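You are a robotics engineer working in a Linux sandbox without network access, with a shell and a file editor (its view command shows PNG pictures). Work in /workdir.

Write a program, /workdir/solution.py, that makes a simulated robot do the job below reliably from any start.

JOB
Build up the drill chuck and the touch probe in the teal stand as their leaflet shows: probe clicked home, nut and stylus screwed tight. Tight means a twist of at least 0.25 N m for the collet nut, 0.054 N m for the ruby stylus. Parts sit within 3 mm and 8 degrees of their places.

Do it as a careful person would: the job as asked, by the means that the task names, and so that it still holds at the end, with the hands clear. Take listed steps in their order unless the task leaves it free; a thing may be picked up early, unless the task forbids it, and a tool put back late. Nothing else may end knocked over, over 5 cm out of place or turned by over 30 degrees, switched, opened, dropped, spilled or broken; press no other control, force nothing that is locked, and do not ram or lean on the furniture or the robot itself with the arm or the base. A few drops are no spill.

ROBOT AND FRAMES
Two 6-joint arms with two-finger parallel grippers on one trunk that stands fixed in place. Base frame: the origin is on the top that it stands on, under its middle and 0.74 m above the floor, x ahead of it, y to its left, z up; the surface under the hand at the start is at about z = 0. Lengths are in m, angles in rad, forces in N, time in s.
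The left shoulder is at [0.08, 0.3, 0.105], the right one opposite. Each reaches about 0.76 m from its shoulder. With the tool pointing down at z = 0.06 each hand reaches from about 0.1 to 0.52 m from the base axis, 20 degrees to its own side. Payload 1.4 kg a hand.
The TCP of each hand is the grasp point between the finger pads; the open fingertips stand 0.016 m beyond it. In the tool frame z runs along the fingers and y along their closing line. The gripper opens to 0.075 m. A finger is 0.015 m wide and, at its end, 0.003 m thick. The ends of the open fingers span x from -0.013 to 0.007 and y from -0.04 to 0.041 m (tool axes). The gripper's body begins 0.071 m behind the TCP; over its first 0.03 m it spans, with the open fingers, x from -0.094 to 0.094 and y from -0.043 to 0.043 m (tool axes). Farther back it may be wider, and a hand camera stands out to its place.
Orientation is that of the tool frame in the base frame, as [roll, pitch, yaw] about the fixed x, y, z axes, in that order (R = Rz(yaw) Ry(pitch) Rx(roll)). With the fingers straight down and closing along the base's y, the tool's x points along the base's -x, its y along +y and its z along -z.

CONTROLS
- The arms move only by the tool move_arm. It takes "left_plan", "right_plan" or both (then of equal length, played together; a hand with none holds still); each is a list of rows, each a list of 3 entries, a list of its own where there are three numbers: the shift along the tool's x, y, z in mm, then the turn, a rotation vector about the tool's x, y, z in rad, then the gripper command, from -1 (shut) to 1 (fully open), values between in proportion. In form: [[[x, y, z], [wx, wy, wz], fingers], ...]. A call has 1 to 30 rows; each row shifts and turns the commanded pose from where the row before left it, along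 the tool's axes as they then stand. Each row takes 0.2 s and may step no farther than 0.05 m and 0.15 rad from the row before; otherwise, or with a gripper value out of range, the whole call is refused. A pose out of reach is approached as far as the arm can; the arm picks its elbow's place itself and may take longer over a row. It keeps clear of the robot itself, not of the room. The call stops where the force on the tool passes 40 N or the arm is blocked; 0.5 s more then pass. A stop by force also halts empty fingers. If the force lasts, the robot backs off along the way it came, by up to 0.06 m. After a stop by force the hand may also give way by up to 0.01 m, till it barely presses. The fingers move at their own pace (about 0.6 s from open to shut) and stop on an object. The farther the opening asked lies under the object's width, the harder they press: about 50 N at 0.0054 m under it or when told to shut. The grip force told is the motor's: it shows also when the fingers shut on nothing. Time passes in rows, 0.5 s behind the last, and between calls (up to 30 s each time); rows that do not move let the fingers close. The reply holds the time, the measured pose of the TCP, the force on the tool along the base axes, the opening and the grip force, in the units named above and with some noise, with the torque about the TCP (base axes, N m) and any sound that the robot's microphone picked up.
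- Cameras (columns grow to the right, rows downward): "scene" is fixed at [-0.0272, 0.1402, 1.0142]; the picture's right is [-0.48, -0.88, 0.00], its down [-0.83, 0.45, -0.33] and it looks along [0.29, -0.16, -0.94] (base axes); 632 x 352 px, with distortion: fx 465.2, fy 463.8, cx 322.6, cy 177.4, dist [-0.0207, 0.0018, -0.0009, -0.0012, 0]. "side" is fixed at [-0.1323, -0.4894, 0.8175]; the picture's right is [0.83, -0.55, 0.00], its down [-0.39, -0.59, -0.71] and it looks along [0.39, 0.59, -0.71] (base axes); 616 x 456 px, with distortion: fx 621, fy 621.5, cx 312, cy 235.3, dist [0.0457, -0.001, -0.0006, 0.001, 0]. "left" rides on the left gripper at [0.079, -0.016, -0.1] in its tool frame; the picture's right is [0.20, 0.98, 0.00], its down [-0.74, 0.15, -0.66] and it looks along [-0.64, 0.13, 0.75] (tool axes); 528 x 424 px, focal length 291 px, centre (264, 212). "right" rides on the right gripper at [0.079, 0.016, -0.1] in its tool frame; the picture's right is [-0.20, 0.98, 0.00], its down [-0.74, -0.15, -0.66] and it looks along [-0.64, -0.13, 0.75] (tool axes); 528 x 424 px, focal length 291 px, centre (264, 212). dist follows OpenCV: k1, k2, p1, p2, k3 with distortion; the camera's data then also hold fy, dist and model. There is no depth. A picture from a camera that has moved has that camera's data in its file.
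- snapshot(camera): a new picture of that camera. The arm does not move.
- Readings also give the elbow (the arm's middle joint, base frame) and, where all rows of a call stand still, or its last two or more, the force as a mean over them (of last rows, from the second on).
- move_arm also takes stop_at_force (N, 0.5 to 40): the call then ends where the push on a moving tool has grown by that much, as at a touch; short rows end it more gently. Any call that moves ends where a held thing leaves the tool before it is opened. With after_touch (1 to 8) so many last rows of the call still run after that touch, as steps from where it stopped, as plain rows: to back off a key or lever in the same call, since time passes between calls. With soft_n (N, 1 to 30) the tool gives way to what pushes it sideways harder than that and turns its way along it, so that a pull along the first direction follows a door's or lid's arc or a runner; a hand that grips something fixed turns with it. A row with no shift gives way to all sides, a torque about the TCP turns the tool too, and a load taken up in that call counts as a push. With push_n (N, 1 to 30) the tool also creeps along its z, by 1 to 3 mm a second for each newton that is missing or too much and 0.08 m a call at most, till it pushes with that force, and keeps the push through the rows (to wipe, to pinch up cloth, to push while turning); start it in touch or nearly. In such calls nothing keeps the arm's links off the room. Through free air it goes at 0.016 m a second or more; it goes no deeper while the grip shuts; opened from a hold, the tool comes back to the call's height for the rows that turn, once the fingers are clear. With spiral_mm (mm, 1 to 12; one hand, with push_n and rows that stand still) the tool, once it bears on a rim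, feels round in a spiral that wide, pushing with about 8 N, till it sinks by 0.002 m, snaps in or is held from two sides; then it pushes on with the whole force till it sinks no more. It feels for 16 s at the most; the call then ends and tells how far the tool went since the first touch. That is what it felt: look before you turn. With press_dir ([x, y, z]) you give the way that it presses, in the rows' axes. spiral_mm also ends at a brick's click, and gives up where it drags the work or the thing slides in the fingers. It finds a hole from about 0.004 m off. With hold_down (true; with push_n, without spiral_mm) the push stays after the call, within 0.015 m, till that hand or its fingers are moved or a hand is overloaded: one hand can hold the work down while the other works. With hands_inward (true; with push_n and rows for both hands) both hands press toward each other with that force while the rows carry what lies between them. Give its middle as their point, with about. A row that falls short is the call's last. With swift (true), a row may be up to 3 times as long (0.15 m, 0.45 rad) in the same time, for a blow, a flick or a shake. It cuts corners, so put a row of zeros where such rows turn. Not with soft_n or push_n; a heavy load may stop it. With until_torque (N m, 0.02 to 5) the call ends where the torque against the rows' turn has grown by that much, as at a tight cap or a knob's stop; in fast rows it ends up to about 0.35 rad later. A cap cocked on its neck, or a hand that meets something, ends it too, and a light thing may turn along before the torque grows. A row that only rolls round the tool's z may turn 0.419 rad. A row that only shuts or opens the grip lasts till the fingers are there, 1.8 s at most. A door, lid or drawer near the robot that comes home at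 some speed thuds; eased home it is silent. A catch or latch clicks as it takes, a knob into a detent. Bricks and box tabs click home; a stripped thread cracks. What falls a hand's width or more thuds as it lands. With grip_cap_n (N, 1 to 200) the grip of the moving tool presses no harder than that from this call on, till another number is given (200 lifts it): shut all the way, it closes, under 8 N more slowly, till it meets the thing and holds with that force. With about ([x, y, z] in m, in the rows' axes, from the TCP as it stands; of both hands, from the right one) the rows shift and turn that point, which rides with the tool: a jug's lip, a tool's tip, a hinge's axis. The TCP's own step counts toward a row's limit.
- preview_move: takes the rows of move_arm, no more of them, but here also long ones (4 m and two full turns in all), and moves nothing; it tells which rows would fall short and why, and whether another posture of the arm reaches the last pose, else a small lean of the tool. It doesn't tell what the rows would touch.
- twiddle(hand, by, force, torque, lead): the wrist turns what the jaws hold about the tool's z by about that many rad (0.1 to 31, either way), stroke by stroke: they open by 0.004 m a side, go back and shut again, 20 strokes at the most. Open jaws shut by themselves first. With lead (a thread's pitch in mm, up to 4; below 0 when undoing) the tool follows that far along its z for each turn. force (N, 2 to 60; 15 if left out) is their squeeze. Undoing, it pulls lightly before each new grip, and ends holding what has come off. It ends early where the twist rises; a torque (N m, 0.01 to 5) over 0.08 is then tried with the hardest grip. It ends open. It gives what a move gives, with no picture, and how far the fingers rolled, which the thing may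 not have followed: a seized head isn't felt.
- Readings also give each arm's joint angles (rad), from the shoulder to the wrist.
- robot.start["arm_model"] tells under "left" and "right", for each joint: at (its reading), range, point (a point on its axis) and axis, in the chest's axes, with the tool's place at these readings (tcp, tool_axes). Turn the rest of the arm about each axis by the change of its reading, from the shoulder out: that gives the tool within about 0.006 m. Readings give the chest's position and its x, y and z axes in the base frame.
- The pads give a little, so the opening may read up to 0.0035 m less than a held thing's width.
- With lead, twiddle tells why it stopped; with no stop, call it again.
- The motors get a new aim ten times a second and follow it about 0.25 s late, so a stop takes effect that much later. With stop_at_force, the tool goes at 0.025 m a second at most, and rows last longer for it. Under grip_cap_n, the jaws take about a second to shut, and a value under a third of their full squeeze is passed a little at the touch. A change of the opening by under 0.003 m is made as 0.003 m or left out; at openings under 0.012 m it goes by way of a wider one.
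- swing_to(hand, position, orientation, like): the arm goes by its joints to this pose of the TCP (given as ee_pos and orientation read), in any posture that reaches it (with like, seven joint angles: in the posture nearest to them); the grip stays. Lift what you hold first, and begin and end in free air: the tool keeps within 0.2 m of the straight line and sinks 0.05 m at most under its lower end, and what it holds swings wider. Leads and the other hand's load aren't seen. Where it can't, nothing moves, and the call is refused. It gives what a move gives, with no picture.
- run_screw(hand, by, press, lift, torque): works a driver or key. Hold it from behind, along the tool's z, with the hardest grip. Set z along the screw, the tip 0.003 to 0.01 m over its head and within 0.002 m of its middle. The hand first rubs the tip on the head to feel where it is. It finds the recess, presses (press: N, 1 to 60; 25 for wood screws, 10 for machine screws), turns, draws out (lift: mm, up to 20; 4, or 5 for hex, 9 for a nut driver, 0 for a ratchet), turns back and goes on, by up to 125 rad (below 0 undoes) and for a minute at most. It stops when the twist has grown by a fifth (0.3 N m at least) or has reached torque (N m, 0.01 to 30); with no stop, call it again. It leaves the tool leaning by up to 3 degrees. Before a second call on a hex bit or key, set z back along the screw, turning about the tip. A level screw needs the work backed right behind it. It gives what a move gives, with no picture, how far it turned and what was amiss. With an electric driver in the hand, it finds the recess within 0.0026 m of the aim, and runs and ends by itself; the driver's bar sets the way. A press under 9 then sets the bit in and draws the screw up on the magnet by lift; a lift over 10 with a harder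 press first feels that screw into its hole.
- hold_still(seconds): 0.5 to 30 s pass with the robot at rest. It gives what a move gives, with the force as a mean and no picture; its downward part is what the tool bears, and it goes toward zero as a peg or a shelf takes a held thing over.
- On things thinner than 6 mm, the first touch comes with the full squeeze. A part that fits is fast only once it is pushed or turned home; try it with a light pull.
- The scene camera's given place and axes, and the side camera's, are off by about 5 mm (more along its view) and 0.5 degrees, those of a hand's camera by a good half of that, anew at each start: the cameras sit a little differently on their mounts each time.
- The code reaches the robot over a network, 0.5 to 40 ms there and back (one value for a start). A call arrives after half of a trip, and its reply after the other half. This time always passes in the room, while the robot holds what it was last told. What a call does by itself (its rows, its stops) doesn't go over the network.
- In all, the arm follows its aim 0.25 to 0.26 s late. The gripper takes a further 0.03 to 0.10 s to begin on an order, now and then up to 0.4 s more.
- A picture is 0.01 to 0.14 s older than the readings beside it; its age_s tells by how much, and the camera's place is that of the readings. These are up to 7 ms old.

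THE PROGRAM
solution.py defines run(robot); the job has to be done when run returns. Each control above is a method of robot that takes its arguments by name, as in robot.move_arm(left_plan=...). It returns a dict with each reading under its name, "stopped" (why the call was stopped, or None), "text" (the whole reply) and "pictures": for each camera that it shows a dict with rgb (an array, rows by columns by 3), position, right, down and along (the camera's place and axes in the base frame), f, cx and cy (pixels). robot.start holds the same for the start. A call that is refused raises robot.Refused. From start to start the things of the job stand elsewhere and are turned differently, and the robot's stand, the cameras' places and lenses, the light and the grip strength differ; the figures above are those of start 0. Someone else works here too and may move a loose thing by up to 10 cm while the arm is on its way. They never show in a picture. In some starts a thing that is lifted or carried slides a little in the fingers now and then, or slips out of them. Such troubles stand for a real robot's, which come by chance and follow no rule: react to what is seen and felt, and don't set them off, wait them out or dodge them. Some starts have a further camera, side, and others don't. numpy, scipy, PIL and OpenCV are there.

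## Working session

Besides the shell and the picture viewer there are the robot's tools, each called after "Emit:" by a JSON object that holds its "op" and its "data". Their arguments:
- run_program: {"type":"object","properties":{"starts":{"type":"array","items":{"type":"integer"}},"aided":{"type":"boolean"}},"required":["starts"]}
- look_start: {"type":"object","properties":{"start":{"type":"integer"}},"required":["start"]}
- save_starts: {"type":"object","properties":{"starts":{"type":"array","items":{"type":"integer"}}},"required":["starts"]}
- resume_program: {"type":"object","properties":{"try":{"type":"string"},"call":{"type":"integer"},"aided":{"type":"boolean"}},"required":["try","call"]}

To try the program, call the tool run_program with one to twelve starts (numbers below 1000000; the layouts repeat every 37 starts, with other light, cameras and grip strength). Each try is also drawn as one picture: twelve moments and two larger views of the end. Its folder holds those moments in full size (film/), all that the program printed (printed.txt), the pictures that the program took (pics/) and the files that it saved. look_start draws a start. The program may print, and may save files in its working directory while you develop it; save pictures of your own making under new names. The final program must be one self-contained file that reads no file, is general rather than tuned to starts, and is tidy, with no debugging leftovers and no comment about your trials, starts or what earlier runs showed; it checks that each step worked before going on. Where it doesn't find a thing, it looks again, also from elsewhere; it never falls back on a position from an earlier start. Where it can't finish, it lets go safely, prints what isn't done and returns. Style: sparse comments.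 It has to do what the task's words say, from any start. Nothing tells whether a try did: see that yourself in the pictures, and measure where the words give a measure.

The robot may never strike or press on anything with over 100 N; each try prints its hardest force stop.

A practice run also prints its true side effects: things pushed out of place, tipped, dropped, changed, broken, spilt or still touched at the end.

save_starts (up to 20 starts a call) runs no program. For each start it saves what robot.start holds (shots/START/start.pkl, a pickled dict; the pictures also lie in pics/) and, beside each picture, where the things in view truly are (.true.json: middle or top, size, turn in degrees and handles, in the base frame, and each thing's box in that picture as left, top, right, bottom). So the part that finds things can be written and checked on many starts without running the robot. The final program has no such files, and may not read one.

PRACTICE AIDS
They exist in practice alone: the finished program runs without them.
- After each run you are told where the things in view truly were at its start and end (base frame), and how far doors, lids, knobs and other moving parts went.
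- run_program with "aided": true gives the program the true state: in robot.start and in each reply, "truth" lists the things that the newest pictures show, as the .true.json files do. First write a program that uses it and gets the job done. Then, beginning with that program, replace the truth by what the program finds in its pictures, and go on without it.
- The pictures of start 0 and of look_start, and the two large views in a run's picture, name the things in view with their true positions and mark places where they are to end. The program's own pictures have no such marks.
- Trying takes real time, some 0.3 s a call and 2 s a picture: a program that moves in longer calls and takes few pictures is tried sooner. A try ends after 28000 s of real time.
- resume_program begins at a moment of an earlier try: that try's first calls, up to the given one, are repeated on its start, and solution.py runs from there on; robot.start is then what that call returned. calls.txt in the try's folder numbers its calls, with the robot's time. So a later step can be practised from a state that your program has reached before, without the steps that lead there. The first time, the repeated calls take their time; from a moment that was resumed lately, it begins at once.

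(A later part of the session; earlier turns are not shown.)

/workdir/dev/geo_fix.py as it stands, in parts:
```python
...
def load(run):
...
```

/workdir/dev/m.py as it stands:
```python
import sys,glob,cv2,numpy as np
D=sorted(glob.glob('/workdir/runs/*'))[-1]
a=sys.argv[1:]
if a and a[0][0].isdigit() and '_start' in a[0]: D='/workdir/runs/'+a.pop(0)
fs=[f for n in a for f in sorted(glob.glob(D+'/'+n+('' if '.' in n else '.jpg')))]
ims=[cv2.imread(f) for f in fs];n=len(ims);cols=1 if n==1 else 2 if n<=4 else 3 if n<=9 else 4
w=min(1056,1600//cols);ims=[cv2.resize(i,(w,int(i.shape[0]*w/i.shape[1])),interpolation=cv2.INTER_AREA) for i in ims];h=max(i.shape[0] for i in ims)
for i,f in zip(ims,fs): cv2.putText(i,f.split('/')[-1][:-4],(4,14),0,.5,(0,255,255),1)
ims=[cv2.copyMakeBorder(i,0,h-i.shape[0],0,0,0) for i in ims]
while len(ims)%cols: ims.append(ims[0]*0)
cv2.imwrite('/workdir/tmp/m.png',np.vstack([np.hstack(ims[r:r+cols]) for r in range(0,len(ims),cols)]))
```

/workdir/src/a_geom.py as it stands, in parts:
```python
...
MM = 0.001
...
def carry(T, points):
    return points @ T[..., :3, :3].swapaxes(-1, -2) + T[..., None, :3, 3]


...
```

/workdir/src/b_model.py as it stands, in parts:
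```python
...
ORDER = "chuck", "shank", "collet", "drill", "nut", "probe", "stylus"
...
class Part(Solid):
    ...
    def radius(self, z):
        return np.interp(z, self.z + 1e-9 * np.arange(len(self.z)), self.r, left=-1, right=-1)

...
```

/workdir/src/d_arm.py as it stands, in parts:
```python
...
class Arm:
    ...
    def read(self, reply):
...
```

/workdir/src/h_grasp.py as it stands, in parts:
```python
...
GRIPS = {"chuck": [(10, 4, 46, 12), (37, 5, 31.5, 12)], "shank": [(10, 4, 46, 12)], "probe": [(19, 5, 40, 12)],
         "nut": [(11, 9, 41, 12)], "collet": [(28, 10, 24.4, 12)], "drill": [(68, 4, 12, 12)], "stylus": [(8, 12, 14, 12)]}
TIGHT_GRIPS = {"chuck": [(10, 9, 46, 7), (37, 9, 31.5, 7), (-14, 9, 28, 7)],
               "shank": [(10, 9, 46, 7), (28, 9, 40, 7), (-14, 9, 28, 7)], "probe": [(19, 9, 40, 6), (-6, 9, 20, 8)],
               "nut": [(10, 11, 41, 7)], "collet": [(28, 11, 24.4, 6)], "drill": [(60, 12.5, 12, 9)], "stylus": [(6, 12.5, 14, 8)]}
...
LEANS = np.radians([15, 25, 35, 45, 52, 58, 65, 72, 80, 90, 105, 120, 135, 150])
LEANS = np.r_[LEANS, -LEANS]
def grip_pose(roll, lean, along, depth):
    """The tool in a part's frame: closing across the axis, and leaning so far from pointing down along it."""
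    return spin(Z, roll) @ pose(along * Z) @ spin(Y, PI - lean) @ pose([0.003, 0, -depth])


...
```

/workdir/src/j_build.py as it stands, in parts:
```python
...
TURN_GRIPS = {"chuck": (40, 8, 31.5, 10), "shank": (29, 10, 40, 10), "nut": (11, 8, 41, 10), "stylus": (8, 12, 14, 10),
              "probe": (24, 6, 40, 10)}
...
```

```bash
cd /workdir; for s in 10 20 13; do echo "## $s"; grep -A1 'strain\|twist \|press\|TROUBLE\|turner' runs/030_start$s/dev.txt | grep 'strain\|twist\|press\|TROUBLE\|turner\|stylus true\|nut true' | cut -c1-150; done
```

```text
## 10
  turner left lean 10.0 span 149.0
  turner left lean 10.0 span 149.0
  turner left lean 10.0 span 130.0
      strain [ 0.07  0.05  0.07  0.03  0.11  0.    0.03 -0.02  0.02  0.03 -0.02  0.02  0.06] 51.3
      strain [0.65 0.61 0.53 0.55] 40.3
   twist 0.562 
   press 4 [ -3.2 -46.9 141.5] [ 2.2 -3.3  3.6] None 
   press 7 [ -4.1 -47.3 138.8] [ 2.2 -3.   3.7] None 
   press 10 [ -4.3 -48.3 137.8] [ 2.5 -2.6  6.9] None 
  turner left lean 18.0 span 120.0
   press 4 [ -3.4 -42.4 150. ] [ 2.1 -1.5  5.6] None 
   press 7 [ -3.7 -42.6 149.8] [ 1.3 -0.7  8.1] None 
   press 10 [ -3.6 -42.8 149.3] [1.4 0.3 7.2] None 
   press 13 [ -4.  -42.9 148.5] [ 0.2  1.  11.5] None 
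   press 16 [ -4.3 -42.8 145.3] [ 1.5 -0.9 11.6] None heard: snap
  turner left lean 26.0 span 110.0
      strain [0.12 0.05 0.07 0.02 0.03 0.07 0.01 0.02 0.06 0.01 0.05 0.06 0.05] 24.3
      strain [0.14 0.23 0.18 0.16 0.18 0.19 0.2  0.16 0.13 0.08 0.08 0.08 0.09] 13.9
   twist 0.092 
## 20
  turner left lean 10.0 span 149.0
TROUBLE shank 334.8 the shank slipped out of the fingers
  turner left lean 10.0 span 149.0
  turner left lean 10.0 span 130.0
      strain [ 0.03  0.09  0.08  0.06  0.06 -0.    0.04  0.04  0.05  0.07  0.02  0.03  0.05] 51.2
      strain [0.55 0.51 0.48 0.51] 41.1
   twist 0.47 
   press 4 [ -0.2 -51.1 142.7] [-1.   0.7  2.2] None 
   press 7 [ -0.5 -51.1 139.9] [-0.3  0.8  5.5] None 
   press 10 [  0.  -51.7 139.4] [0.3 2.  6.4] None 
TROUBLE probe 1076.6 the left arm was stopped on its way: out of reach
  turner left lean 18.0 span 130.0
   press 4 [ -2.1 -43.7 150.6] [-0.2  1.5  2.3] None 
   press 7 [ -2.3 -43.8 150.4] [-0.5  0.8  6.1] None 
   press 10 [ -2.3 -43.7 150. ] [ 1.1 -1.7  9.1] None 
   press 13 [ -2.6 -43.6 149.1] [-0.1 -1.5 12.2] None 
   press 16 [ -2.9 -43.3 148.3] [-0.1  0.6 12.8] None 
   press 19 [ -3.1 -43.1 144.9] [-0.5 -1.  14.8] None heard: snap
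TROUBLE stylus 1261.0 the stylus isn't on its seat
  turner left lean 26.0 span 110.0
      strain [0.04 0.05 0.11 0.08 0.04 0.09 0.04 0.04 0.09 0.04 0.06 0.05 0.04] 24.3
      strain [ 0.14  0.19  0.23  0.14  0.17  0.09  0.12  0.08 -0.09  0.01  0.04  0.05  0.02] 13.8
   twist 0.0 
      strain [0.03 0.01 0.06 0.03 0.05 0.02 0.12 0.05 0.01 0.01 0.04 0.04 0.06] 24.5
      strain [ 0.07  0.14  0.15 -0.01  0.12  0.15  0.02  0.04  0.    0.02  0.05  0.05  0.03] 13.8
   twist 0.008 
      strain [-0.01  0.09  0.03  0.03  0.07  0.04  0.07  0.01 -0.02  0.04  0.03  0.02 -0.  ] 24.0
      strain [0.02 0.05 0.01 0.1  0.13 0.23 0.15 0.18 0.22 0.14 0.17 0.12 0.15] 13.3
   twist 0.137 
## 13
  turner left lean 18.0 span 110.0
TROUBLE shank 404.3 the shank slipped out of the fingers
  turner left lean 10.0 span 130.0
TROUBLE collet 606.9 the collet isn't where it was
  turner left lean 26.0 span 110.0
      strain [-0.   -0.03  0.04  0.05  0.07  0.05  0.02  0.03  0.04  0.04  0.03  0.04  0.01] 51.2
      strain [0.16 0.46 0.48 0.45 0.46 0.48 0.5  0.44 0.31 0.15 0.14 0.15 0.16] 40.8
   twist 0.276 
      strain [ 0.11  0.1  -0.    0.04  0.06  0.04  0.07 -0.08  0.1   0.03  0.03  0.07  0.03] 51.2
      strain [0.47 0.46 0.45 0.42] 40.8
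   twist 0.412 
   press 4 [ -2.7 -50.  147.2] [0.4 2.  2.4] None 
   press 7 [ -2.6 -49.8 144.7] [2.6 2.1 5.3] None 
   press 10 [ -3.2 -49.  145.9] [-0.1  1.3  0.5] stopped in row 3 (right hand): the arm was blocked; the commanded pose is now the measured one 
  turner left lean 18.0 span 100.0
   press 4 [ -3.7 -45.2 150.4] [ 1.3 -0.1  5.3] None 
   press 7 [ -3.6 -45.3 150.4] [-0.2 -1.8  7.8] None 
   press 10 [ -3.5 -45.1 150.3] [-0.3 -1.3 10.3] None 
   press 13 [ -3.5 -45.1 149.8] [ 0.4  0.  12.7] None 
   press 16 [ -3.8 -45.  146.4] [-1.  -0.6 11.9] None heard: snap
  turner left lean 34.0 span 80.0
      strain [ 0.09  0.09  0.09 -0.13  0.14  0.08  0.1  -0.09  0.14  0.07  0.12  0.03  0.06] 24.4
      strain [0.16 0.15 0.14 0.13] 13.2
   twist 0.073 
```

```bash
cd /workdir && awk '/===== chuck/,0' runs/030_start9/dev.txt | grep -v 'fit \|leaflet\|low' | cut -c1-190 | head -75
```

```text
===== chuck 132.8 57 114
state before_chuck clock 132.8
  take chuck right at 10.0 lean -80.0 room 5.9 True 0.71 [-0.1  0.4  0.1 -3.4 -2.   2.4]
  at tcp [ 90.8 -32.7  24.1] miss [0.2 0.5 1.  3.  1.9 0.9] lag [ 1.9 -0.   8.  -4.9  8.3 -2. ] [-2.3  0.9 -1.8] F [-1.7 -1.  -1.6] open 57.9
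  shut tcp [ 91.1 -31.9  24.2] miss [-0.1 -0.3  0.9 -0.5  2.2  1.1] lag [ 2.2 -0.5  8.9 -3.   5.7 -1.8] [-2.7  0.2 -1.9] F [-0.4 -0.7 -1.3] open 45.6
  hold chuck True 0.6 [0.3 0.1 1.3 4.5 2.7 1. ]
  put down [108.8 -38.4  23. ] [ 0.24 -0.97  0.02] 14.5
  hold chuck False 0.6 [-0.1 -0.1  0.1  1.2  0.3  1.2]
    chuck true [106.  -29.5  22. ] 90 -76.0 mine-true (array([ 0.4, -0.3,  0.2]), 90)
  take chuck right at 10.0 lean 72.0 room 6.0 True 0.7 [ 0.1  1.  -0.8  3.   0.7  0.8]
  at tcp [110.7 -45.6  25.7] miss [-0.  -0.3  0.4  1.3  0.6  2.9] lag [ 3.6 14.1 -2.4  3.   0.3  2.2] [-1.9  0.7 -4.4] F [3.3 0.9 0.8] open 57.6
  shut tcp [110.6 -45.5  24.9] miss [ 0.1 -0.4  1.2  2.  -3.2  1.8] lag [ 2.6 10.1  0.1  0.5 -0.6  1.1] [-1.5  0.3 -3.6] F [-0.4  0.1  1.7] open 45.6
  hold chuck True 0.68 [ 0.1  0.3  1.1  1.1  0.3 -3.5]
  hold chuck False 0.65 [ 0.1  0.1  0.1 -6.1 -4.2 -0.1]
  sight 2 0.77 [-0.1  1.1  2.3  4.5 -2.5  0.1]
    chuck true [  0.   47.5 164. ] 1 50.0 mine-true (array([0.4, 1.1, 0.7]), 1)
  sight 1 0.9 [-0.   0.  -0.4  3.   3.4  0. ]
    chuck true [  0.   46.5 152. ] 0 51.0 mine-true (array([0.7, 0.7, 0.7]), 0)
  hover tcp [ -1.9  43.  167.8] miss [-0.4  0.2 -0.1 -0.3 -1.6  4.9] lag [-1.5 -1.6  5.   8.8  7.5 -2.4] [-1.4 -1.2 -3.7] F [-0.4  0.6 -4.2] open 45.6
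  height 90.0
  standing 2 [(np.float64(0.57), np.float64(88.8)), (np.float64(0.57), np.float64(88.8))] [-0.1 48.  88.8] [14.   2.2]
    chuck true [ 0.  47.5 80. ] 0 51.0 mine-true (array([-0.3,  0.4, -0.4]), 1)
  turner left lean 18.0 span 130.0
    keys 25.0 -1.2 0.19
    keys 51.0 -1.6 0.09
    keys 77.0 -3.3 0.1
    keys 103.0 -4.2 0.09
  standing 1 [(np.float64(0.64), np.float64(88.2)), (np.float64(0.64), np.float64(88.6))] [-1.4 46.4 88.2] [ 5.1 -9. ]
    chuck true [-2.  45.5 80. ] 0 -51.0 mine-true (array([ 0.6,  1. , -1. ]), 1)
TROUBLE chuck 347.9 the chuck isn't home
 search chuck [-0.0014  0.0464  0.0882]
    shank true [-107.   195.5   20. ] 84 66.0 mine-true (array([-0.4,  1.3, -1. ]), 84)
    probe true [ 47.  110.5  20. ] 90 -130.0 mine-true (array([-0.2,  1.1, -0.5]), 90)
    chuck true [-2.  45.5 80. ] 0 -51.0 mine-true (array([ 0.5,  0.9, -0.4]), 0)
    nut true [   5.  -156.5   32. ] 0 -96.0 mine-true (array([ 0.7,  0.2, -0.7]), 0)
    collet true [-136.   -52.5   16. ] 0 37.0 mine-true (array([-0.7,  0.6, -0.4]), 0)
    drill true [ -58.  -210.5   52. ] 0 -90.0 mine-true (array([ 0. , -0.8,  0.3]), 0)
    stylus true [   4.  -210.5   47. ] 0 -90.0 mine-true (array([ 0.2, -0.2,  0.5]), 0)
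  standing 0 [(0.0, np.float64(80.0)), (0.0, np.float64(90.0))] [ 0.  47.2 80. ] [0. 0.]
    chuck true [-2.  45.5 80. ] 0 -51.0 mine-true (array([ 2. ,  1.7, -9.2]), 0)
  standing 2 [(np.float64(0.68), np.float64(89.2)), (np.float64(0.67), np.float64(89.2))] [-1.6 46.5 89.2] [-4.6 -5.9]
    chuck true [-2.  45.5 80. ] 0 -51.0 mine-true (array([0.4, 1.1, 0. ]), 0)
  turner left lean 18.0 span 130.0
    keys 25.0 -0.8 0.13
    keys 49.0 -9.4 0.52
  standing 1 [(np.float64(0.71), np.float64(79.6)), (np.float64(0.68), np.float64(79.9))] [ 0.1 47.1 79.6] [ 7.8 -5. ]
    chuck true [ 0.  46.5 71. ] 0 -92.0 mine-true (array([-0. ,  0.6, -0.6]), 1)
===== shank 433.4 259 293
state before_shank clock 433.4
  take shank left at 28.0 lean 45.0 room 0.6 True 0.79 [-0.6  0.   0.5 -9.4  4.3 -1.1]
  at tcp [-87.8 239.6  32.7] miss [ 0.3 -0.  -0.   0.6 -3.7 -2.8] lag [ 1.2  3.1  8.4 -8.9 -8.   2.9] [-0.8 -1.1 -1.1] F [0.6 0.6 1.5] open 46.5
  shut tcp [-87.7 239.5  32.3] miss [ 0.2  0.1  0.4  1.6 -4.  -2.9] lag [ 1.3  0.6  8.  -6.6 -7.1  3.3] [-0.9 -1.  -0.7] F [0.7 1.8 1.3] open 45.0
TROUBLE shank 453.6 the fingers missed the shank
 search shank [-0.1015  0.2115  0.0212]
    shank true [-108.   192.5   17. ] 76 66.0 mine-true (array([-0.3,  1.4,  0.1]), 77)
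    probe true [ 47.  110.5  20. ] 90 -130.0 mine-true (array([-0.2,  1.1, -0.5]), 90)
    nut true [   5.  -156.5   32. ] 0 -96.0 mine-true (array([ 0.7,  0.2, -0.7]), 0)
    collet true [-136.   -52.5   16. ] 0 37.0 mine-true (array([-0.7,  0.6, -0.4]), 0)
    drill true [ -58.  -210.5   52. ] 0 -90.0 mine-true (array([ 0. , -0.8,  0.3]), 0)
    stylus true [   4.  -210.5   47. ] 0 -90.0 mine-true (array([ 0.2, -0.2,  0.5]), 0)
  take shank left at 28.0 lean 35.0 room 0.7 True 0.77 [-0.6 -0.  -0.   4.  -0.8 -3.8]
  at tcp [-89.  236.3  36.1] miss [ 0.1 -0.1 -0.3 -0.5  4.6  2.6] lag [-2.2  5.7  6.9 -6.8 -9.8 12.3] [-0.6 -1.8 -0.7] F [-0.3  1.6  1.4] open 47.1
  shut tcp [-89.1 235.7  35.8] miss [ 0.2  0.5 -0.1  1.3 -4.5  0.8] lag [-0.  -2.4  8.3 -7.4 -7.5  8.5] [-0.5 -1.2 -0.5] F [0.4 1.6 0.9] open 45.0
TROUBLE shank 506.1 the fingers missed the shank
 search shank [-0.1026  0.2083  0.0207]
    shank true [-108.   192.5   17. ] 76 65.0 mine-true (array([-0.5,  2. , -0.8]), 75)
    probe true [ 47.  110.5  20. ] 90 -130.0 mine-true (array([-0.2,  1.1, -0.5]), 90)
    nut true [   5.  -156.5   32. ] 0 -96.0 mine-true (array([ 0.7,  0.2, -0.7]), 0)
    collet true [-136.   -52.5   16. ] 0 37.0 mine-true (array([-0.7,  0.6, -0.4]), 0)
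    drill true [ -58.  -210.5   52. ] 0 -90.0 mine-true (array([ 0. , -0.8,  0.3]), 0)
    stylus true [   4.  -210.5   47. ] 0 -90.0 mine-true (array([ 0.2, -0.2,  0.5]), 0)
  take shank left at 28.0 lean 35.0 room 0.7 True 0.76 [ -0.8  -0.6   0.1 -16.8   6.7   3.3]
  at tcp [-88.8 236.1  34.8] miss [-0.1 -0.3  0.8  2.3  1.6  1.3] lag [-0.4 -7.3  5.7  2.1 -3.3 12.9] [-1.  -0.9  0.7] F [-0.2  1.8 -4.6] open 46.8
  shut tcp [-88.9 235.7  34.6] miss [ 0.   0.1  1.  -0.3 -0.8 -0.9] lag [ 2.2 -6.1  4.5  3.4 -3.3  6.2] [-0.9 -0.5  0.9] F [-0.1  1.1  0.6] open 45.0
TROUBLE shank 559.5 the fingers missed the shank
```

```bash
cd /workdir && cat > dev/stops.py <<'E'
import pickle,sys,glob,numpy as np
for d in sorted(glob.glob('runs/%s*'%sys.argv[1])):
    L=pickle.load(open(d+'/log.pkl','rb'));print(d)
    for i,(n,k,r) in enumerate(L):
        t=r.get('text','')
        if (r.get('stopped') and 'torque grew' not in t) or 'out of reach' in t or 'heard' in t:
            print('  ',i,round(r['clock']),n,[x for x in k if 'plan' in x],len(k.get('left_plan',k.get('right_plan',[]))),' | '.join(l for l in t.split('\n') if 'stopped' in l or 'reach' in l or 'heard' in l)[:260])
E
python dev/stops.py 030; awk '/===== probe/,0' runs/030_start20/dev.txt | grep -v 'fit \|leaflet\|press\|strain' | cut -c1-170 | sed -n '18,75p'; for s in 10 13; do grep 'stylus true\|probe true' runs/030_start$s/dev.txt | tail -7 | cut -c1-60; done
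```

```text
runs/030_start10
   674 983 move_arm ['left_plan'] 3 heard: snap
runs/030_start13
   249 404 move_arm ['left_plan'] 30 stopped in row 7 (left hand): the held thing left the tool; the commanded pose is now the measured one
   831 1213 move_arm ['right_plan'] 3 stopped in row 3 (right hand): the arm was blocked; the commanded pose is now the measured one
   859 1253 move_arm ['left_plan'] 3 heard: snap
runs/030_start20
   192 328 move_arm ['right_plan'] 2 right hand out of reach, approached as far as the arm can: row 2 (row 2: the arm would meet the robot's body; short by 0.005 m and 0.0 rad)
   193 329 move_arm ['right_plan'] 1 right hand out of reach, approached as far as the arm can: row 1 (row 1: the arm would meet the robot's body; short by 0.006 m and 0.0 rad)
   194 329 move_arm ['right_plan'] 1 right hand out of reach, approached as far as the arm can: row 1 (row 1: the arm would meet the robot's body; short by 0.006 m and 0.0 rad)
   195 330 move_arm ['right_plan'] 1 right hand out of reach, approached as far as the arm can: row 1 (row 1: the arm would meet the robot's body; short by 0.006 m and 0.0 rad)
   196 331 move_arm ['right_plan'] 2 right hand out of reach, approached as far as the arm can: row 1 (row 1: the arm would meet the robot's body; short by 0.007 m and 0.0 rad)
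   197 332 move_arm ['right_plan'] 1 right hand out of reach, approached as far as the arm can: row 1 (row 1: the arm would meet the robot's body; short by 0.014 m and 0.0 rad)
   198 332 move_arm ['right_plan'] 1 right hand out of reach, approached as far as the arm can: row 1 (row 1: the arm would meet the robot's body; short by 0.013 m and 0.0 rad)
   199 333 move_arm ['right_plan'] 1 right hand out of reach, approached as far as the arm can: row 1 (row 1: the arm would meet the robot's body; short by 0.014 m and 0.0 rad)
   201 335 move_arm ['right_plan'] 2 stopped in row 2 (right hand): the held thing left the tool; the commanded pose is now the measured one
   310 490 move_arm ['left_plan'] 4 stopped in row 4 (left hand): the force on the tool passed its limit at 40 N (the readings are from after the stop); the commanded pose is now the measured one
   738 1077 move_arm ['left_plan'] 25 left hand out of reach, approached as far as the arm can: row 10 (row 10: the arm can't take that pose from this posture; short by 0.009 m and 0.035 rad)
   788 1158 move_arm ['left_plan'] 3 heard: snap
   843 1229 move_arm ['right_plan'] 7 heard: thud
runs/030_start9
  take probe right at 19.0 lean 58.0 room 6.0 False 0.76 [ 0.1 -0.8 -0.1  0.5 -2.4 -4.5]
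  at tcp [-152.5 -179.7   23.4] miss [-0.8 -0.2  0.1 -1.6  0.4  3.2] lag [ 16.5   0.9  -8.1  14.3   9.4 -12.3] [-3.9 -0.6  0.6] F [ 0.3 -1.3 -1.1] open 52.4
  shut tcp [-152.5 -179.7   23.4] miss [-0.8 -0.3  0.1 -1.2  2.5  3.2] lag [14.2 -1.4 -7.5 13.8 11.  -9.4] [-3.7 -0.6  0.6] F [ 1.8 -1.  -0.4] open 38.9
  hold probe True 0.8 [-1.1 -0.3  1.9  1.3 -6.9 -2.3]
  hold probe True 0.78 [-0.  -0.1 -0.1  2.3  1.5  0. ]
  host 0.75 [-0.   0.1  0.  -0.3  0.7 -0. ]
  sight 3 0.8 [-0.4 -0.6  0.5 21.1  1.2 -0.1]
    probe true [  2.  -47.5 157. ] 1 -118.0 mine-true (array([-0. , -0.2,  0.6]), 1)
  host 0.72 [ 0.4 -0.1  0.1 -1.2 -0.8  0. ]
  sight 2 0.83 [ 0.4  0.6 -0.5 -9.5 -4.2 -0.1]
    probe true [ -1.  -46.5 147. ] 1 -118.0 mine-true (array([0.6, 0.5, 1.3]), 1)
  hover tcp [ -0.9 -50.6 148.9] miss [ 0.3 -0.  -0.9 -0.6  0.9 -0.2] lag [ 5.3  2.6  1.3  3.7 -4.1 -1.1] [-1.6  0.1 -2.2] F [ 0.   0.2 -1.4] open 38.9
     low [ 0.6  1.8 13.4] [-1.9 -3.3] 1.3 [ 0.1  0.5 -0.9]
     low [ 0.3  1.  12. ] [-1.6 -2.5] 2.7 [3.  3.2 2.2]
     low [ 0.4  0.8 11.5] [-3. -5.] 5.0 [2.8 2.8 1.1]
  height 127.5
  standing 2 [(np.float64(0.78), np.float64(121.3)), (np.float64(0.78), np.float64(121.3))] [  0.2 -47.3 121.3] [6.4 7.3]
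    probe true [  0.  -47.5 137. ] 0 -118.0 mine-true (array([0.3, 0.4, 0.8]), 1)
TROUBLE probe 1076.6 the left arm was stopped on its way: out of reach
 search probe [ 0.0002 -0.0473  0.1213]
    probe true [  0.  -47.5 137. ] 0 -118.0 mine-true (array([0.6, 0.3, 0.6]), 0)
    stylus true [   4.  -210.5   47. ] 0 -90.0 mine-true (array([ 0.3, -0.2,  0.4]), 0)
  standing 0 [(0.0, np.float64(116.0)), (0.0, np.float64(120.0))] [  0.7 -47.2 116. ] [0. 0.]
    probe true [  0.  -47.5 137. ] 0 -118.0 mine-true (array([ 0.7,  0.3, -4.5]), 0)
  standing 2 [(np.float64(0.85), np.float64(121.5)), (np.float64(0.85), np.float64(121.5))] [  0.2 -46.9 121.5] [ 1.4 -6.9]
    probe true [  0.  -47.5 137. ] 0 -118.0 mine-true (array([0.2, 0.5, 1. ]), 0)
  turner left lean 18.0 span 130.0
  standing 1 [(np.float64(0.9), np.float64(115.7)), (np.float64(0.9), np.float64(115.7))] [  0.7 -47.4 115.7] [9.8 5.4]
    probe true [  0.  -47.5 132. ] 1 -118.0 mine-true (array([0.8, 0.2, 0.2]), 1)
===== stylus 1166.1 797 816
state before_stylus clock 1166.1
  take stylus right at 8.0 lean -35.0 room 4.8 True 0.68 [ 0.5  0.1 -0.   0.4 -0.9  0. ]
  at tcp [   0.8 -208.6   40.1] miss [ 0.1  0.2  0.3  2.3 -1.4 -2. ] lag [ 3.9 -7.1 14.  -2.9  0.9 -2.2] [-2.  -2.7 -1.3] F [-0.8  1.9  0.2] open 26.0
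  shut tcp [   1.2 -209.1   40.2] miss [-0.3  0.7  0.2  3.7 -2.4 -2.8] lag [ 6.3 -5.7 13.1 -2.8  0.9 -6.2] [-2.4 -2.2 -1.4] F [-0.7  0.8  0. ] open 13.6
  hold stylus True 0.81 [ -1.2   0.   -0.8  -2.2 -10.9   0. ]
  hold stylus True 0.76 [-0.1 -0.2 -0.3  1.6  3.6 -0. ]
  host 0.89 [-0.1 -0.   0.2 -3.2  3.6 -0. ]
  sight 3 0.72 [-0.7  1.1  0.7  0.7 11.3  0. ]
    stylus true [  0.  -46.5 207. ] 1 -59.0 mine-true (array([-0.5,  1. ,  0.5]), 1)
  host 0.89 [-0.  -0.  -0.1 -1.   1.  -0. ]
  sight 2 0.68 [-0.1  0.   0.1  3.2  0.1 -0. ]
    stylus true [  1.  -48.5 196. ] 1 -59.0 mine-true (array([-1. ,  0.9,  0.2]), 0)
  hover tcp [ -1.8 -48.  189. ] miss [-0.1  0.6 -0.1  0.6 -1.8  3. ] lag [  4.1 -11.5  14.2  -5.2  -2.    1.9] [-1.6 -1.6  0.1] F [-0.1  1.2 -1.5] open 13.6
     low [0.2 0.6 5.2] [ 0.8 -2.9] 0.9 [-0.2  1.8  0.8]
     low [ 1.1 -0.4  3.5] [-5.5 -2.6] 2.0 [ 0.8 -1.   0.4]
     low [ 1.5 -0.4  3.3] [-8.6 -4.3] 4.5 [-2.   3.1  5.1]
  height 165.3
  standing 2 [(np.float64(0.19), np.float64(158.5)), (np.float64(0.35), np.float64(163.9))] [  4.  -45.5 163.9] [-25.8 -14.1]
    stylus true [122.  104.5   6. ] 94 89.0 mine-true (array([-118.7, -150.4,  184.4]), 2)
  standing 4 [(np.float64(0.31), np.float64(160.5)), (np.float64(0.32), np.float64(160.6))] [  4.4 -46.6 160.6] [-45.7 -12.9]
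    stylus true [122.  104.5   6. ] 94 89.0 mine-true (array([-118.8, -151.4,  181. ]), 3)
  standing 6 [(np.float64(0.33), np.float64(161.7)), (np.float64(0.3), np.float64(160.5))] [  4.6 -47.2 161.7] [-39.5 -11.6]
    stylus true [122.  104.5   6. ] 94 89.0 mine-true (array([-118.5, -152. ,  182.2]), 2)
TROUBLE stylus 1261.0 the stylus isn't on its seat
 search stylus [ 0.0046 -0.0472  0.1617]
    stylus true [122.  104.5   6. ] 94 89.0 mine-true (array([ 0.9,  1.4, -0.7]), 93)
  take stylus left at 6.0 lean -105.0 room 2.3 False 0.78 [-0.5  0.3  0.1 -1.8  0.3  5.9]
  at tcp [122.1  85.6  19.3] miss [-0.3  0.4 -0.1 -4.7 -3.2  2.2] lag [ -2.1   3.    6.3 -11.1   4.6  -2.8] [ 0.5 -0.3 -2.4] F [0.1 0.5 0.1] open 22.1
    probe true [ -1.  -47.5 132. ] 1 178.0 mine-true (array(
    stylus true [  1.  -46.5 206. ] 1 -70.0 mine-true (array
    stylus true [ -1.  -47.5 194. ] 1 -71.0 mine-true (array
    stylus true [  1.  -45.5 190. ] 1 -70.0 mine-true (array
    probe true [  0.  -47.5 132. ] 0 171.0 mine-true (array(
    stylus true [  0.  -47.5 187. ] 0 -77.0 mine-true (array
    stylus true [  0.  -47.5 187. ] 0 -77.0 mine-true (array
    probe true [  1.  -47.5 132. ] 2 -84.0 mine-true (array(
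    stylus true [  2.  -47.5 203. ] 3 -65.0 mine-true (array
    stylus true [  3.  -47.5 195. ] 2 -65.0 mine-true (array
    stylus true [  2.  -47.5 189. ] 2 -65.0 mine-true (array
    probe true [  0.  -47.5 132. ] 0 -131.0 mine-true (array
    stylus true [  0.  -47.5 187. ] 0 -112.0 mine-true (arra
    stylus true [  0.  -47.5 187. ] 0 -112.0 mine-true (arra
```

```bash
cd /workdir && awk '/===== shank/,/===== collet/' runs/030_start20/dev.txt | grep -v 'fit \|leaflet\|low\|drill true\|nut true\|stylus true\|collet true' | cut -c1-190 | head -40; python - <<'E'
import pickle,numpy as np
L=pickle.load(open('/workdir/runs/030_start20/log.pkl','rb'))
for i in list(range(188,203))+list(range(303,316)):
    n,k,r=L[i]; s='right' if i<250 else 'left'
    if 'clock' in r: print(i,n,len(k.get(s+'_plan',[])),round(r['clock']),r.get(s+'_ee_pos'),r.get(s+'_contact_force'),r.get(s+'_opening'),r.get(s+'_joint angles'))
E
python dev/m.py 030_start20 '*take_shank*'
```

```text
===== shank 305.5 182 220
state before_shank clock 305.5
  take shank right at 28.0 lean -45.0 room 1.9 True 0.78 [-0.2 -0.6  0.3 -4.1  4.3  7.8]
  at tcp [-134.4  111.8   43.7] miss [-1.5  9.9 -9.3  2.2 -1.   2.7] lag [0. 0. 0. 0. 0. 0.] [0. 0. 0.] F [ 0.  -1.8 -0.4] open 46.9
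  shut tcp [-134.6  112.5   44.2] miss [-1.2  9.2 -9.8  0.9 -2.8  0. ] lag [ 2.  -1.8  3.8 -1.5 -3.5 -1.8] [-0.7 -0.5 -0.5] F [ 0.5 -1.4  1. ] open 38.1
TROUBLE shank 334.8 the shank slipped out of the fingers
 search shank [-0.1221  0.1588  0.0643]
    shank true [-98.  172.5  19. ] 79 -35.0 mine-true (array([ 0.1,  2.8, -1.2]), 79)
    probe true [ 70.  -18.5  20. ] 90 143.0 mine-true (array([-0.6,  0.9, -0.2]), 90)
  take shank right at 10.0 lean -45.0 room 3.2 True 0.86 [-0.3 -0.6  0.7  3.8 -1.7  3.2]
  at tcp [-114.9  145.5   29.2] miss [-0.2  0.6 -0.  -0.5 -0.7  0. ] lag [ 0.2  7.  -3.8 -8.  -2.7 -4.1] [ 0.7  2.3 -1.2] F [-1.  -1.1  0.5] open 53.0
  shut tcp [-114.6  146.4   30.1] miss [-0.5 -0.3 -0.9 -5.   2.5  4.8] lag [-1.2  8.4 -4.5 -3.5  2.9 -0.5] [ 0.4  1.4 -2.1] F [ 0.3 -2.1  0.5] open 44.9
  hold shank True 0.82 [-1.  -1.2 -0.3  2.6 -0.9  3.6]
  hold shank True 0.78 [ -0.1  -1.1  -1.7 -42.1 -19.1   0.5]
  sight 3 0.66 [ 0.6  0.5  1.1  9.4 -5.2  0.3]
    shank true [  1.  -48.5 154. ] 0 -138.0 mine-true (array([ 0.2, -0.2, -0.5]), 2)
  sight 2 0.61 [-0.1 -0.  -0.3  0.2  0.4 -0. ]
    shank true [  0.  -46.5 146. ] 2 -138.0 mine-true (array([ 0.2, -1.2, -1.1]), 0)
  hover tcp [  2.9 -51.5 179.2] miss [-0.3  0.1 -0.4  0.7  4.2  0.7] lag [ 2.8 -3.6  2.4  1.3 -1.9 -3.2] [-1.4  0.   0.2] F [ 4.5  2.2 -2.9] open 44.9
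  height 88.8
  standing 2 [(np.float64(0.65), np.float64(88.9)), (np.float64(0.66), np.float64(89.0))] [  0.4 -47.3  89. ] [-3.8  6.3]
    shank true [  0.  -47.5  73. ] 0 -138.0 mine-true (array([ 0.4,  0.1, -0.2]), 0)
  turner left lean 10.0 span 149.0
    keys 24.0 -2.1 0.09
    keys 50.0 -1.8 0.15
    keys 76.0 -2.0 0.09
    keys 102.0 -2.1 0.11
    keys 127.0 -2.2 0.22
    keys 139.0 -9.7 0.03
  standing 1 [(np.float64(0.8), np.float64(80.2)), (np.float64(0.79), np.float64(80.6))] [  0.4 -47.2  80.2] [-3.2  5.6]
    shank true [  0.  -47.5  64. ] 0 90.0 mine-true (array([ 0.4,  0.2, -0. ]), 0)
===== collet 500.0 320 335
189 move_arm 3 325 [0.1203, 0.166, 0.0658] [-1.2, -1.2, 0.4] 0.0469 [1.236, 0.368, 0.0, 1.868, 0.185, 1.136, 0.716]
190 move_arm 1 326 [0.1209, 0.1697, 0.0648] [-2.9, -4.4, 0.1] 0.0469 [1.237, 0.382, 0.0, 1.854, 0.187, 1.138, 0.717]
191 move_arm 2 327 [0.119, 0.1775, 0.0582] [-1.0, -1.0, 0.6] 0.0469 [1.25, 0.412, 0.0, 1.84, 0.161, 1.145, 0.723]
192 move_arm 2 328 [0.1171, 0.1802, 0.054] [-0.3, -1.7, 0.8] 0.0469 [1.255, 0.426, 0.0, 1.838, 0.148, 1.154, 0.735]
193 move_arm 1 329 [0.1172, 0.1802, 0.0541] [0.6, -1.3, -0.2] 0.0469 [1.255, 0.426, 0.0, 1.838, 0.148, 1.154, 0.735]
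194 move_arm 1 329 [0.1172, 0.1802, 0.0541] [-0.1, -2.7, 0.1] 0.0469 [1.255, 0.426, 0.0, 1.838, 0.148, 1.154, 0.735]
195 move_arm 1 330 [0.1172, 0.1803, 0.0541] [0.2, -1.4, 0.3] 0.0469 [1.255, 0.426, 0.0, 1.838, 0.148, 1.154, 0.735]
196 move_arm 2 331 [0.1171, 0.1803, 0.0541] [0.0, -2.1, 0.2] 0.0469 [1.255, 0.426, 0.0, 1.838, 0.148, 1.154, 0.735]
197 move_arm 1 332 [0.1171, 0.1803, 0.0541] [-0.3, -1.6, -0.3] 0.0469 [1.255, 0.426, 0.0, 1.838, 0.148, 1.154, 0.735]
198 move_arm 1 332 [0.1171, 0.1803, 0.0541] [0.0, -1.4, 0.2] 0.0469 [1.255, 0.426, 0.0, 1.838, 0.148, 1.154, 0.735]
199 move_arm 1 333 [0.1171, 0.1804, 0.0542] [0.0, -1.8, -0.4] 0.0469 [1.257, 0.426, 0.0, 1.838, 0.148, 1.154, 0.735]
200 move_arm 1 334 [0.1178, 0.1809, 0.0547] [0.5, -1.4, 1.0] 0.0381 [1.255, 0.428, 0.0, 1.833, 0.152, 1.15, 0.733]
201 move_arm 2 335 [0.1181, 0.194, 0.0861] [-0.7, -0.2, -0.2] 0.0 [1.255, 0.398, 0.0, 1.792, 0.14, 1.127, 0.738]
202 move_arm 1 336 [0.1179, 0.193, 0.0847] [1.0, -0.2, 0.4] 0.0 [1.255, 0.398, 0.0, 1.792, 0.145, 1.127, 0.738]
303 move_arm 1 480 [0.2517, 0.0137, 0.1298] [-1.3, 2.5, 0.2] 0.0394 [0.944, 0.243, 0.0, 1.513, 1.297, 1.745, 1.278]
304 move_arm 1 480 [0.2522, 0.014, 0.13] [-0.2, 0.6, -0.4] 0.0394 [0.942, 0.243, 0.0, 1.513, 1.297, 1.745, 1.278]
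305 move_arm 6 482 [0.2521, 0.0156, 0.1274] [0.0, 0.0, 5.9] 0.0388 [0.948, 0.244, 0.0, 1.522, 1.227, 1.707, 0.846]
306 move_arm 6 484 [0.2497, 0.017, 0.1277] [0.6, -0.9, 7.7] 0.0388 [0.962, 0.243, 0.0, 1.525, 1.187, 1.639, 0.41]
307 move_arm 6 486 [0.2508, 0.018, 0.1276] [-0.8, 0.2, 7.0] 0.0388 [0.976, 0.244, 0.0, 1.525, 1.171, 1.564, -0.019]
308 move_arm 6 487 [0.2528, 0.0181, 0.1275] [-0.7, 0.7, 6.9] 0.0388 [0.986, 0.25, 0.0, 1.517, 1.194, 1.485, -0.45]
309 move_arm 6 489 [0.2548, 0.018, 0.1274] [-3.1, 1.7, 4.7] 0.0388 [0.998, 0.251, 0.0, 1.513, 1.243, 1.433, -0.887]
310 move_arm 4 490 [0.2568, 0.0158, 0.1199] [0.2, -0.4, -0.8] 0.0388 [1.004, 0.269, 0.0, 1.52, 1.257, 1.421, -1.086]
311 move_arm 1 491 [0.2564, 0.0157, 0.1198] [0.1, 0.1, 0.3] 0.0388 [1.005, 0.269, 0.0, 1.52, 1.257, 1.421, -1.086]
312 move_arm 1 492 [0.2561, 0.0163, 0.1198] [-1.1, -0.2, -0.4] 0.0496 [1.005, 0.269, 0.0, 1.52, 1.26, 1.419, -1.084]
313 move_arm 11 495 [0.2502, 0.0165, 0.1289] [3.2, -4.8, 1.5] 0.0496 [0.977, 0.241, 0.0, 1.524, 1.171, 1.567, 0.003]
314 move_arm 1 496 [0.2519, 0.0177, 0.1287] [-0.3, 0.1, -0.3] 0.0496 [0.974, 0.239, 0.0, 1.525, 1.168, 1.574, 0.009]
315 move_arm 1 496 [0.2535, 0.0182, 0.1306] [3.5, -5.2, 2.7] 0.0496 [0.974, 0.232, 0.0, 1.527, 1.164, 1.583, 0.009]
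```

View /workdir/runs/030_start20/film.png

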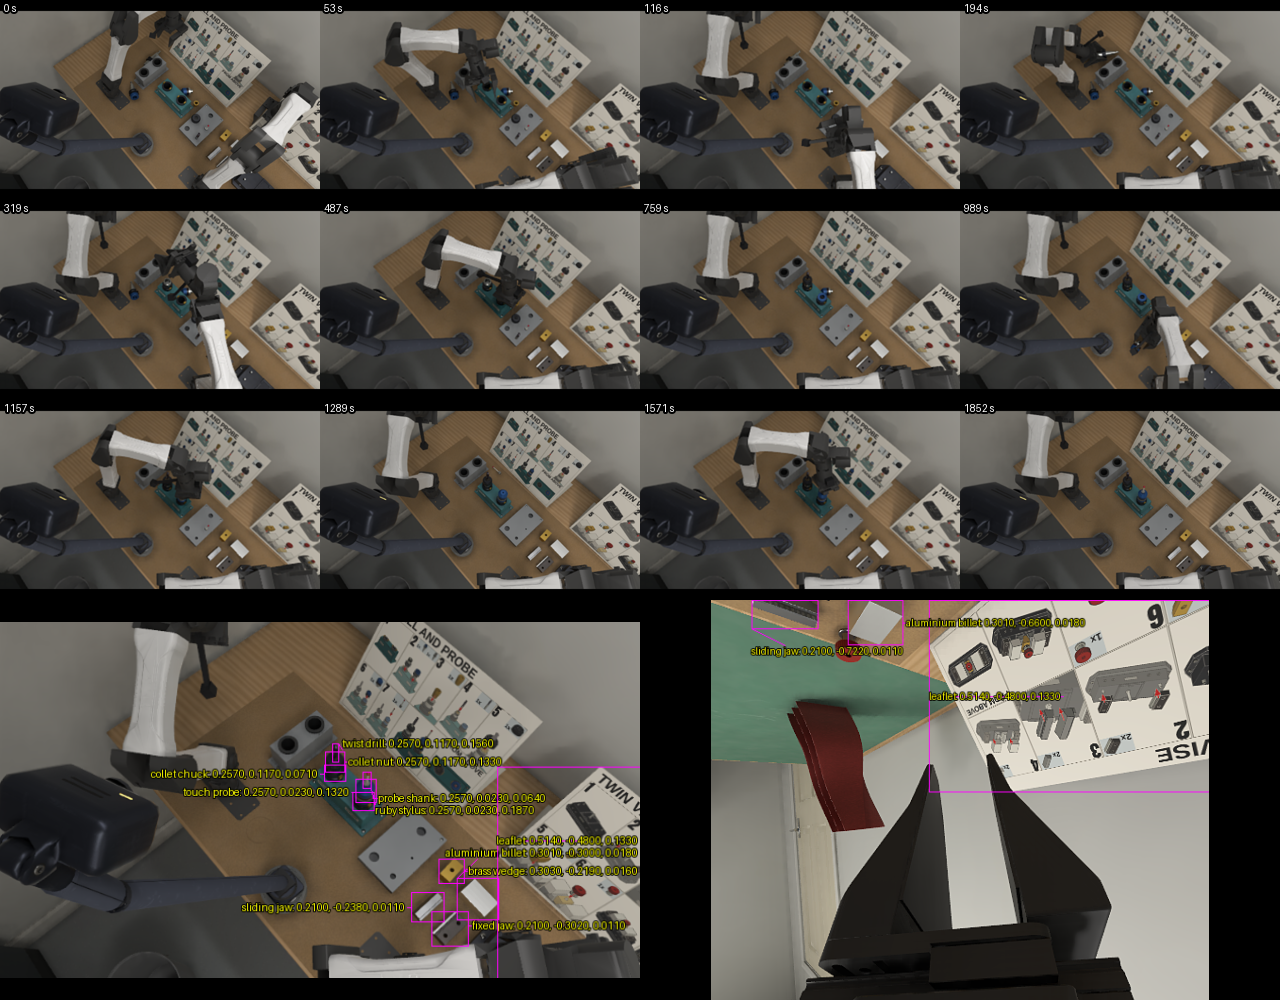

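```bash
cd /workdir && cat > dev/w.py <<'E'
exec(open('/workdir/dev/lib.py').read())
PAD=np.vstack([np.linspace([np.interp(z,[-21,2,9,16],[-40,-20,-12,-5]),0,z],[7,0,z],14) for z in np.linspace(-21,16,26)])*MM
print(np.degrees(LEANS).round())
for n in ORDER:
    p=Part(n)
    for g in GRIPS[n]+TIGHT_GRIPS[n]+[TURN_GRIPS.get(n,GRIPS[n][0])]:
        a,d,w,pl=np.array(g)*MM
        P=carry(grip_pose(0.,LEANS,a,d),PAD)
        W=2*np.sqrt((p.radius(P[...,2]).clip(0)**2-(P[...,:2]**2).sum(-1)).clip(0).max(1))
        print(n,g,' '.join('%2d'%round(x) for x in (W-w)*1000))
E
python dev/w.py; cat dev/o3.py; cat dev/lay.py | head -30
```

```text
[  15.   25.   35.   45.   52.   58.   65.   72.   80.   90.  105.  120.  135.  150.  -15.  -25.  -35.  -45.  -52.  -58.  -65.  -72.  -80.  -90. -105. -120. -135. -150.]
chuck (10, 4, 46, 12)  0  0  0  0  0  0  0  0  0  0  0  0  0  0  0  0  0  0  0  0  0  0  0  0  0  0  0  0
chuck (37, 5, 31.5, 12)  0  0  0  0  0  0  0  0  0  0  0 10 14 14  0  0  0  0  0  0  0  7 11 14 14 14 14 14
chuck (10, 9, 46, 7)  0  0  0  0  0  0  0  0  0  0  0  0  0  0  0  0  0  0  0  0  0  0  0  0  0  0  0  0
chuck (37, 9, 31.5, 7)  0  0  0  0  0  0  0  0  0  0  0 10 14 14  0  0  0  0  0  0  0  0  7 12 14 14 14 14
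chuck (-14, 9, 28, 7) 18 18 18 18 18 18 18 18 18 17 13  2  1  2 18 18 18 18 18 17 16 12  3  3  3  3  3  2
chuck (40, 8, 31.5, 10)  0  0  0  0  0  0  0  0  0  0  0  3 13 14  0  0  0  0  0  0  0  0  1 10 14 14 14 14
shank (10, 4, 46, 12)  0  0  0  0  0  0  0  0  0  0  0  0  0  0  0  0  0  0  0  0  0  0  0  0  0  0  0  0
shank (10, 9, 46, 7)  0  0  0  0  0  0  0  0  0  0  0  0  0  0  0  0  0  0  0  0  0  0  0  0  0  0  0  0
shank (28, 9, 40, 7)  5  6  6  6  6  6  6  6  6  6  6  6  6  6  0  0  0  0  1  3  5  6  6  6  6  6  6  6
shank (-14, 9, 28, 7) 18 18 18 18 18 18 18 18 18 17 13  2  1  2 18 18 18 18 18 17 16 12  3  3  3  3  3  2
shank (29, 10, 40, 10)  0  5  6  6  6  6  6  6  6  6  6  6  6  6  0  0  0  0  0  0  2  4  6  6  6  6  6  6
collet (28, 10, 24.4, 12)  0  0  0  0  0  0  0  0  0  0  0  0  0  0  0  0  0  0  0  0  0  0  0  0  0  0  0  0
collet (28, 11, 24.4, 6)  0  0  0  0  0  0  0  0  0  0  0  0  0  0  0  0  0  0  0  0  0  0  0  0  0  0  0  0
collet (28, 10, 24.4, 12)  0  0  0  0  0  0  0  0  0  0  0  0  0  0  0  0  0  0  0  0  0  0  0  0  0  0  0  0
drill (68, 4, 12, 12)  0  0  0  0  0  0  0  0  0  0  0  0  0  0  0  0  0  0  0  0  0  0  0  0  0  0  0  0
drill (60, 12.5, 12, 9)  0  0  0  0  0  0  0  0  0  0  0  0  0  0  0  0  0  0  0  0  0  0  0  0  0  0  0  0
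drill (68, 4, 12, 12)  0  0  0  0  0  0  0  0  0  0  0  0  0  0  0  0  0  0  0  0  0  0  0  0  0  0  0  0
nut (11, 9, 41, 12)  0  0  0  0  0  0  0  0  0  0  0  0  0  0  0  0  0  0  0  0  0  0  0  0  0  0  0  0
nut (10, 11, 41, 7)  0  0  0  0  0  0  0  0  0  0  0  0  0  0  0  0  0  0  0  0  0  0  0  0  0  0  0  0
nut (11, 8, 41, 10)  0  0  0  0  0  0  0  0  0  0  0  0  0  0  0  0  0  0  0  0  0  0  0  0  0  0  0  0
probe (19, 5, 40, 12)  0  0  0  0  0  0  0  0  0  0  0  0  0  0  0  0  0  0  0  0  0  0  0  0  0  0  0  0
probe (19, 9, 40, 6)  0  0  0  0  0  0  0  0  0  0  0  0  0  0  0  0  0  0  0  0  0  0  0  0  0  0  0  0
probe (-6, 9, 20, 8) 20 20 20 20 20 20 20 20 20 20 20 20 20 20 20 20 20 20 20 20 20 20 20 20 20 20 20 20
probe (24, 6, 40, 10)  0  0  0  0  0  0  0  0  0  0  0  0  0  0  0  0  0  0  0  0  0  0  0  0  0  0  0  0
stylus (8, 12, 14, 12)  0  0  0  0  0  0  0  0  0  0  0  0  0  0  0  0  0  0  0  0  0  0  0  0  0  0  0  0
stylus (6, 12.5, 14, 8)  0  0  0  0  0  0  0  0  0  0  0  0  0  0  0  0  0  0  0  0  0  0  0  0  0  0  0  0
stylus (8, 12, 14, 10)  0  0  0  0  0  0  0  0  0  0  0  0  0  0  0  0  0  0  0  0  0  0  0  0  0  0  0  0
__name__='x';exec(open('/workdir/dev/t8.py').read())
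leans=np.radians([0,15,30,45,55,65,75,90,105,115,125,135,150,165,180]);leans=np.r_[leans,-leans[1:-1]]
R=np.radians(np.arange(-180,180,7.5))
S={'chuck':[(10,46),(37,31.5),(-12,28),(-40,20),(-58,9)],'shank':[(10,46),(29,40),(-12,28),(-40,20),(-58,9)],'probe':[(19,40),(-6,20)]}
for a in sys.argv[1:]:
    st,n=a.split(':');cell=layout(int(st),0);p=cell.parts[n]
    if n=='probe':
        for m in ('chuck','shank'): cell.parts[m].T=None
    print(a,mm(p.T[:3,3]),p.T[:3,2],'floor',cell.floor,'part room',mm(cell.room_for(moved_balls(p.T,p.balls)+[0,0,.003,0],(p,))))
    for along,w in S[n]:
        s='   %4d '%along
        for depth,play in ((4,12),(9,12),(9,6)):
            best=(-1,'-',0,0)
            for arm in cell.arms:
                G=grip_pose(R[None],leans[:,None],along*MM,depth*MM)
                pr,above=pick_room(cell,arm,p,G,(w+play)*MM)
                i,j=np.unravel_index(pr.argmax(),pr.shape);best=max(best,(pr.max(),arm.name[0],np.degrees(leans[i]),np.degrees(np.arcsin((p.T@G[i,j])[2,1]))))
            s+=' %5.1f %s lean%4d roll%4d |'%(max(best[0]*1000,-99),*best[1:])
        print(s)
exec(open('/workdir/dev/lib.py').read())
for i in range(37):
    o=origin(i);d={t['name']:t for t in LAY[i]}
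    s='%2d y%4d '%(i,o[1]*1000)
    for n in ('chuck','shank','probe','collet','nut'):
        t=d.get(TRUE[n])
        if t: c=(np.array(t['centre'])-o)*1000; s+='%s %4d %4d %2d t%3d y%4d | '%(n[:2],*c,t['tilt'],t['yaw'])
    print(s)
print(LAY[0][0])
```

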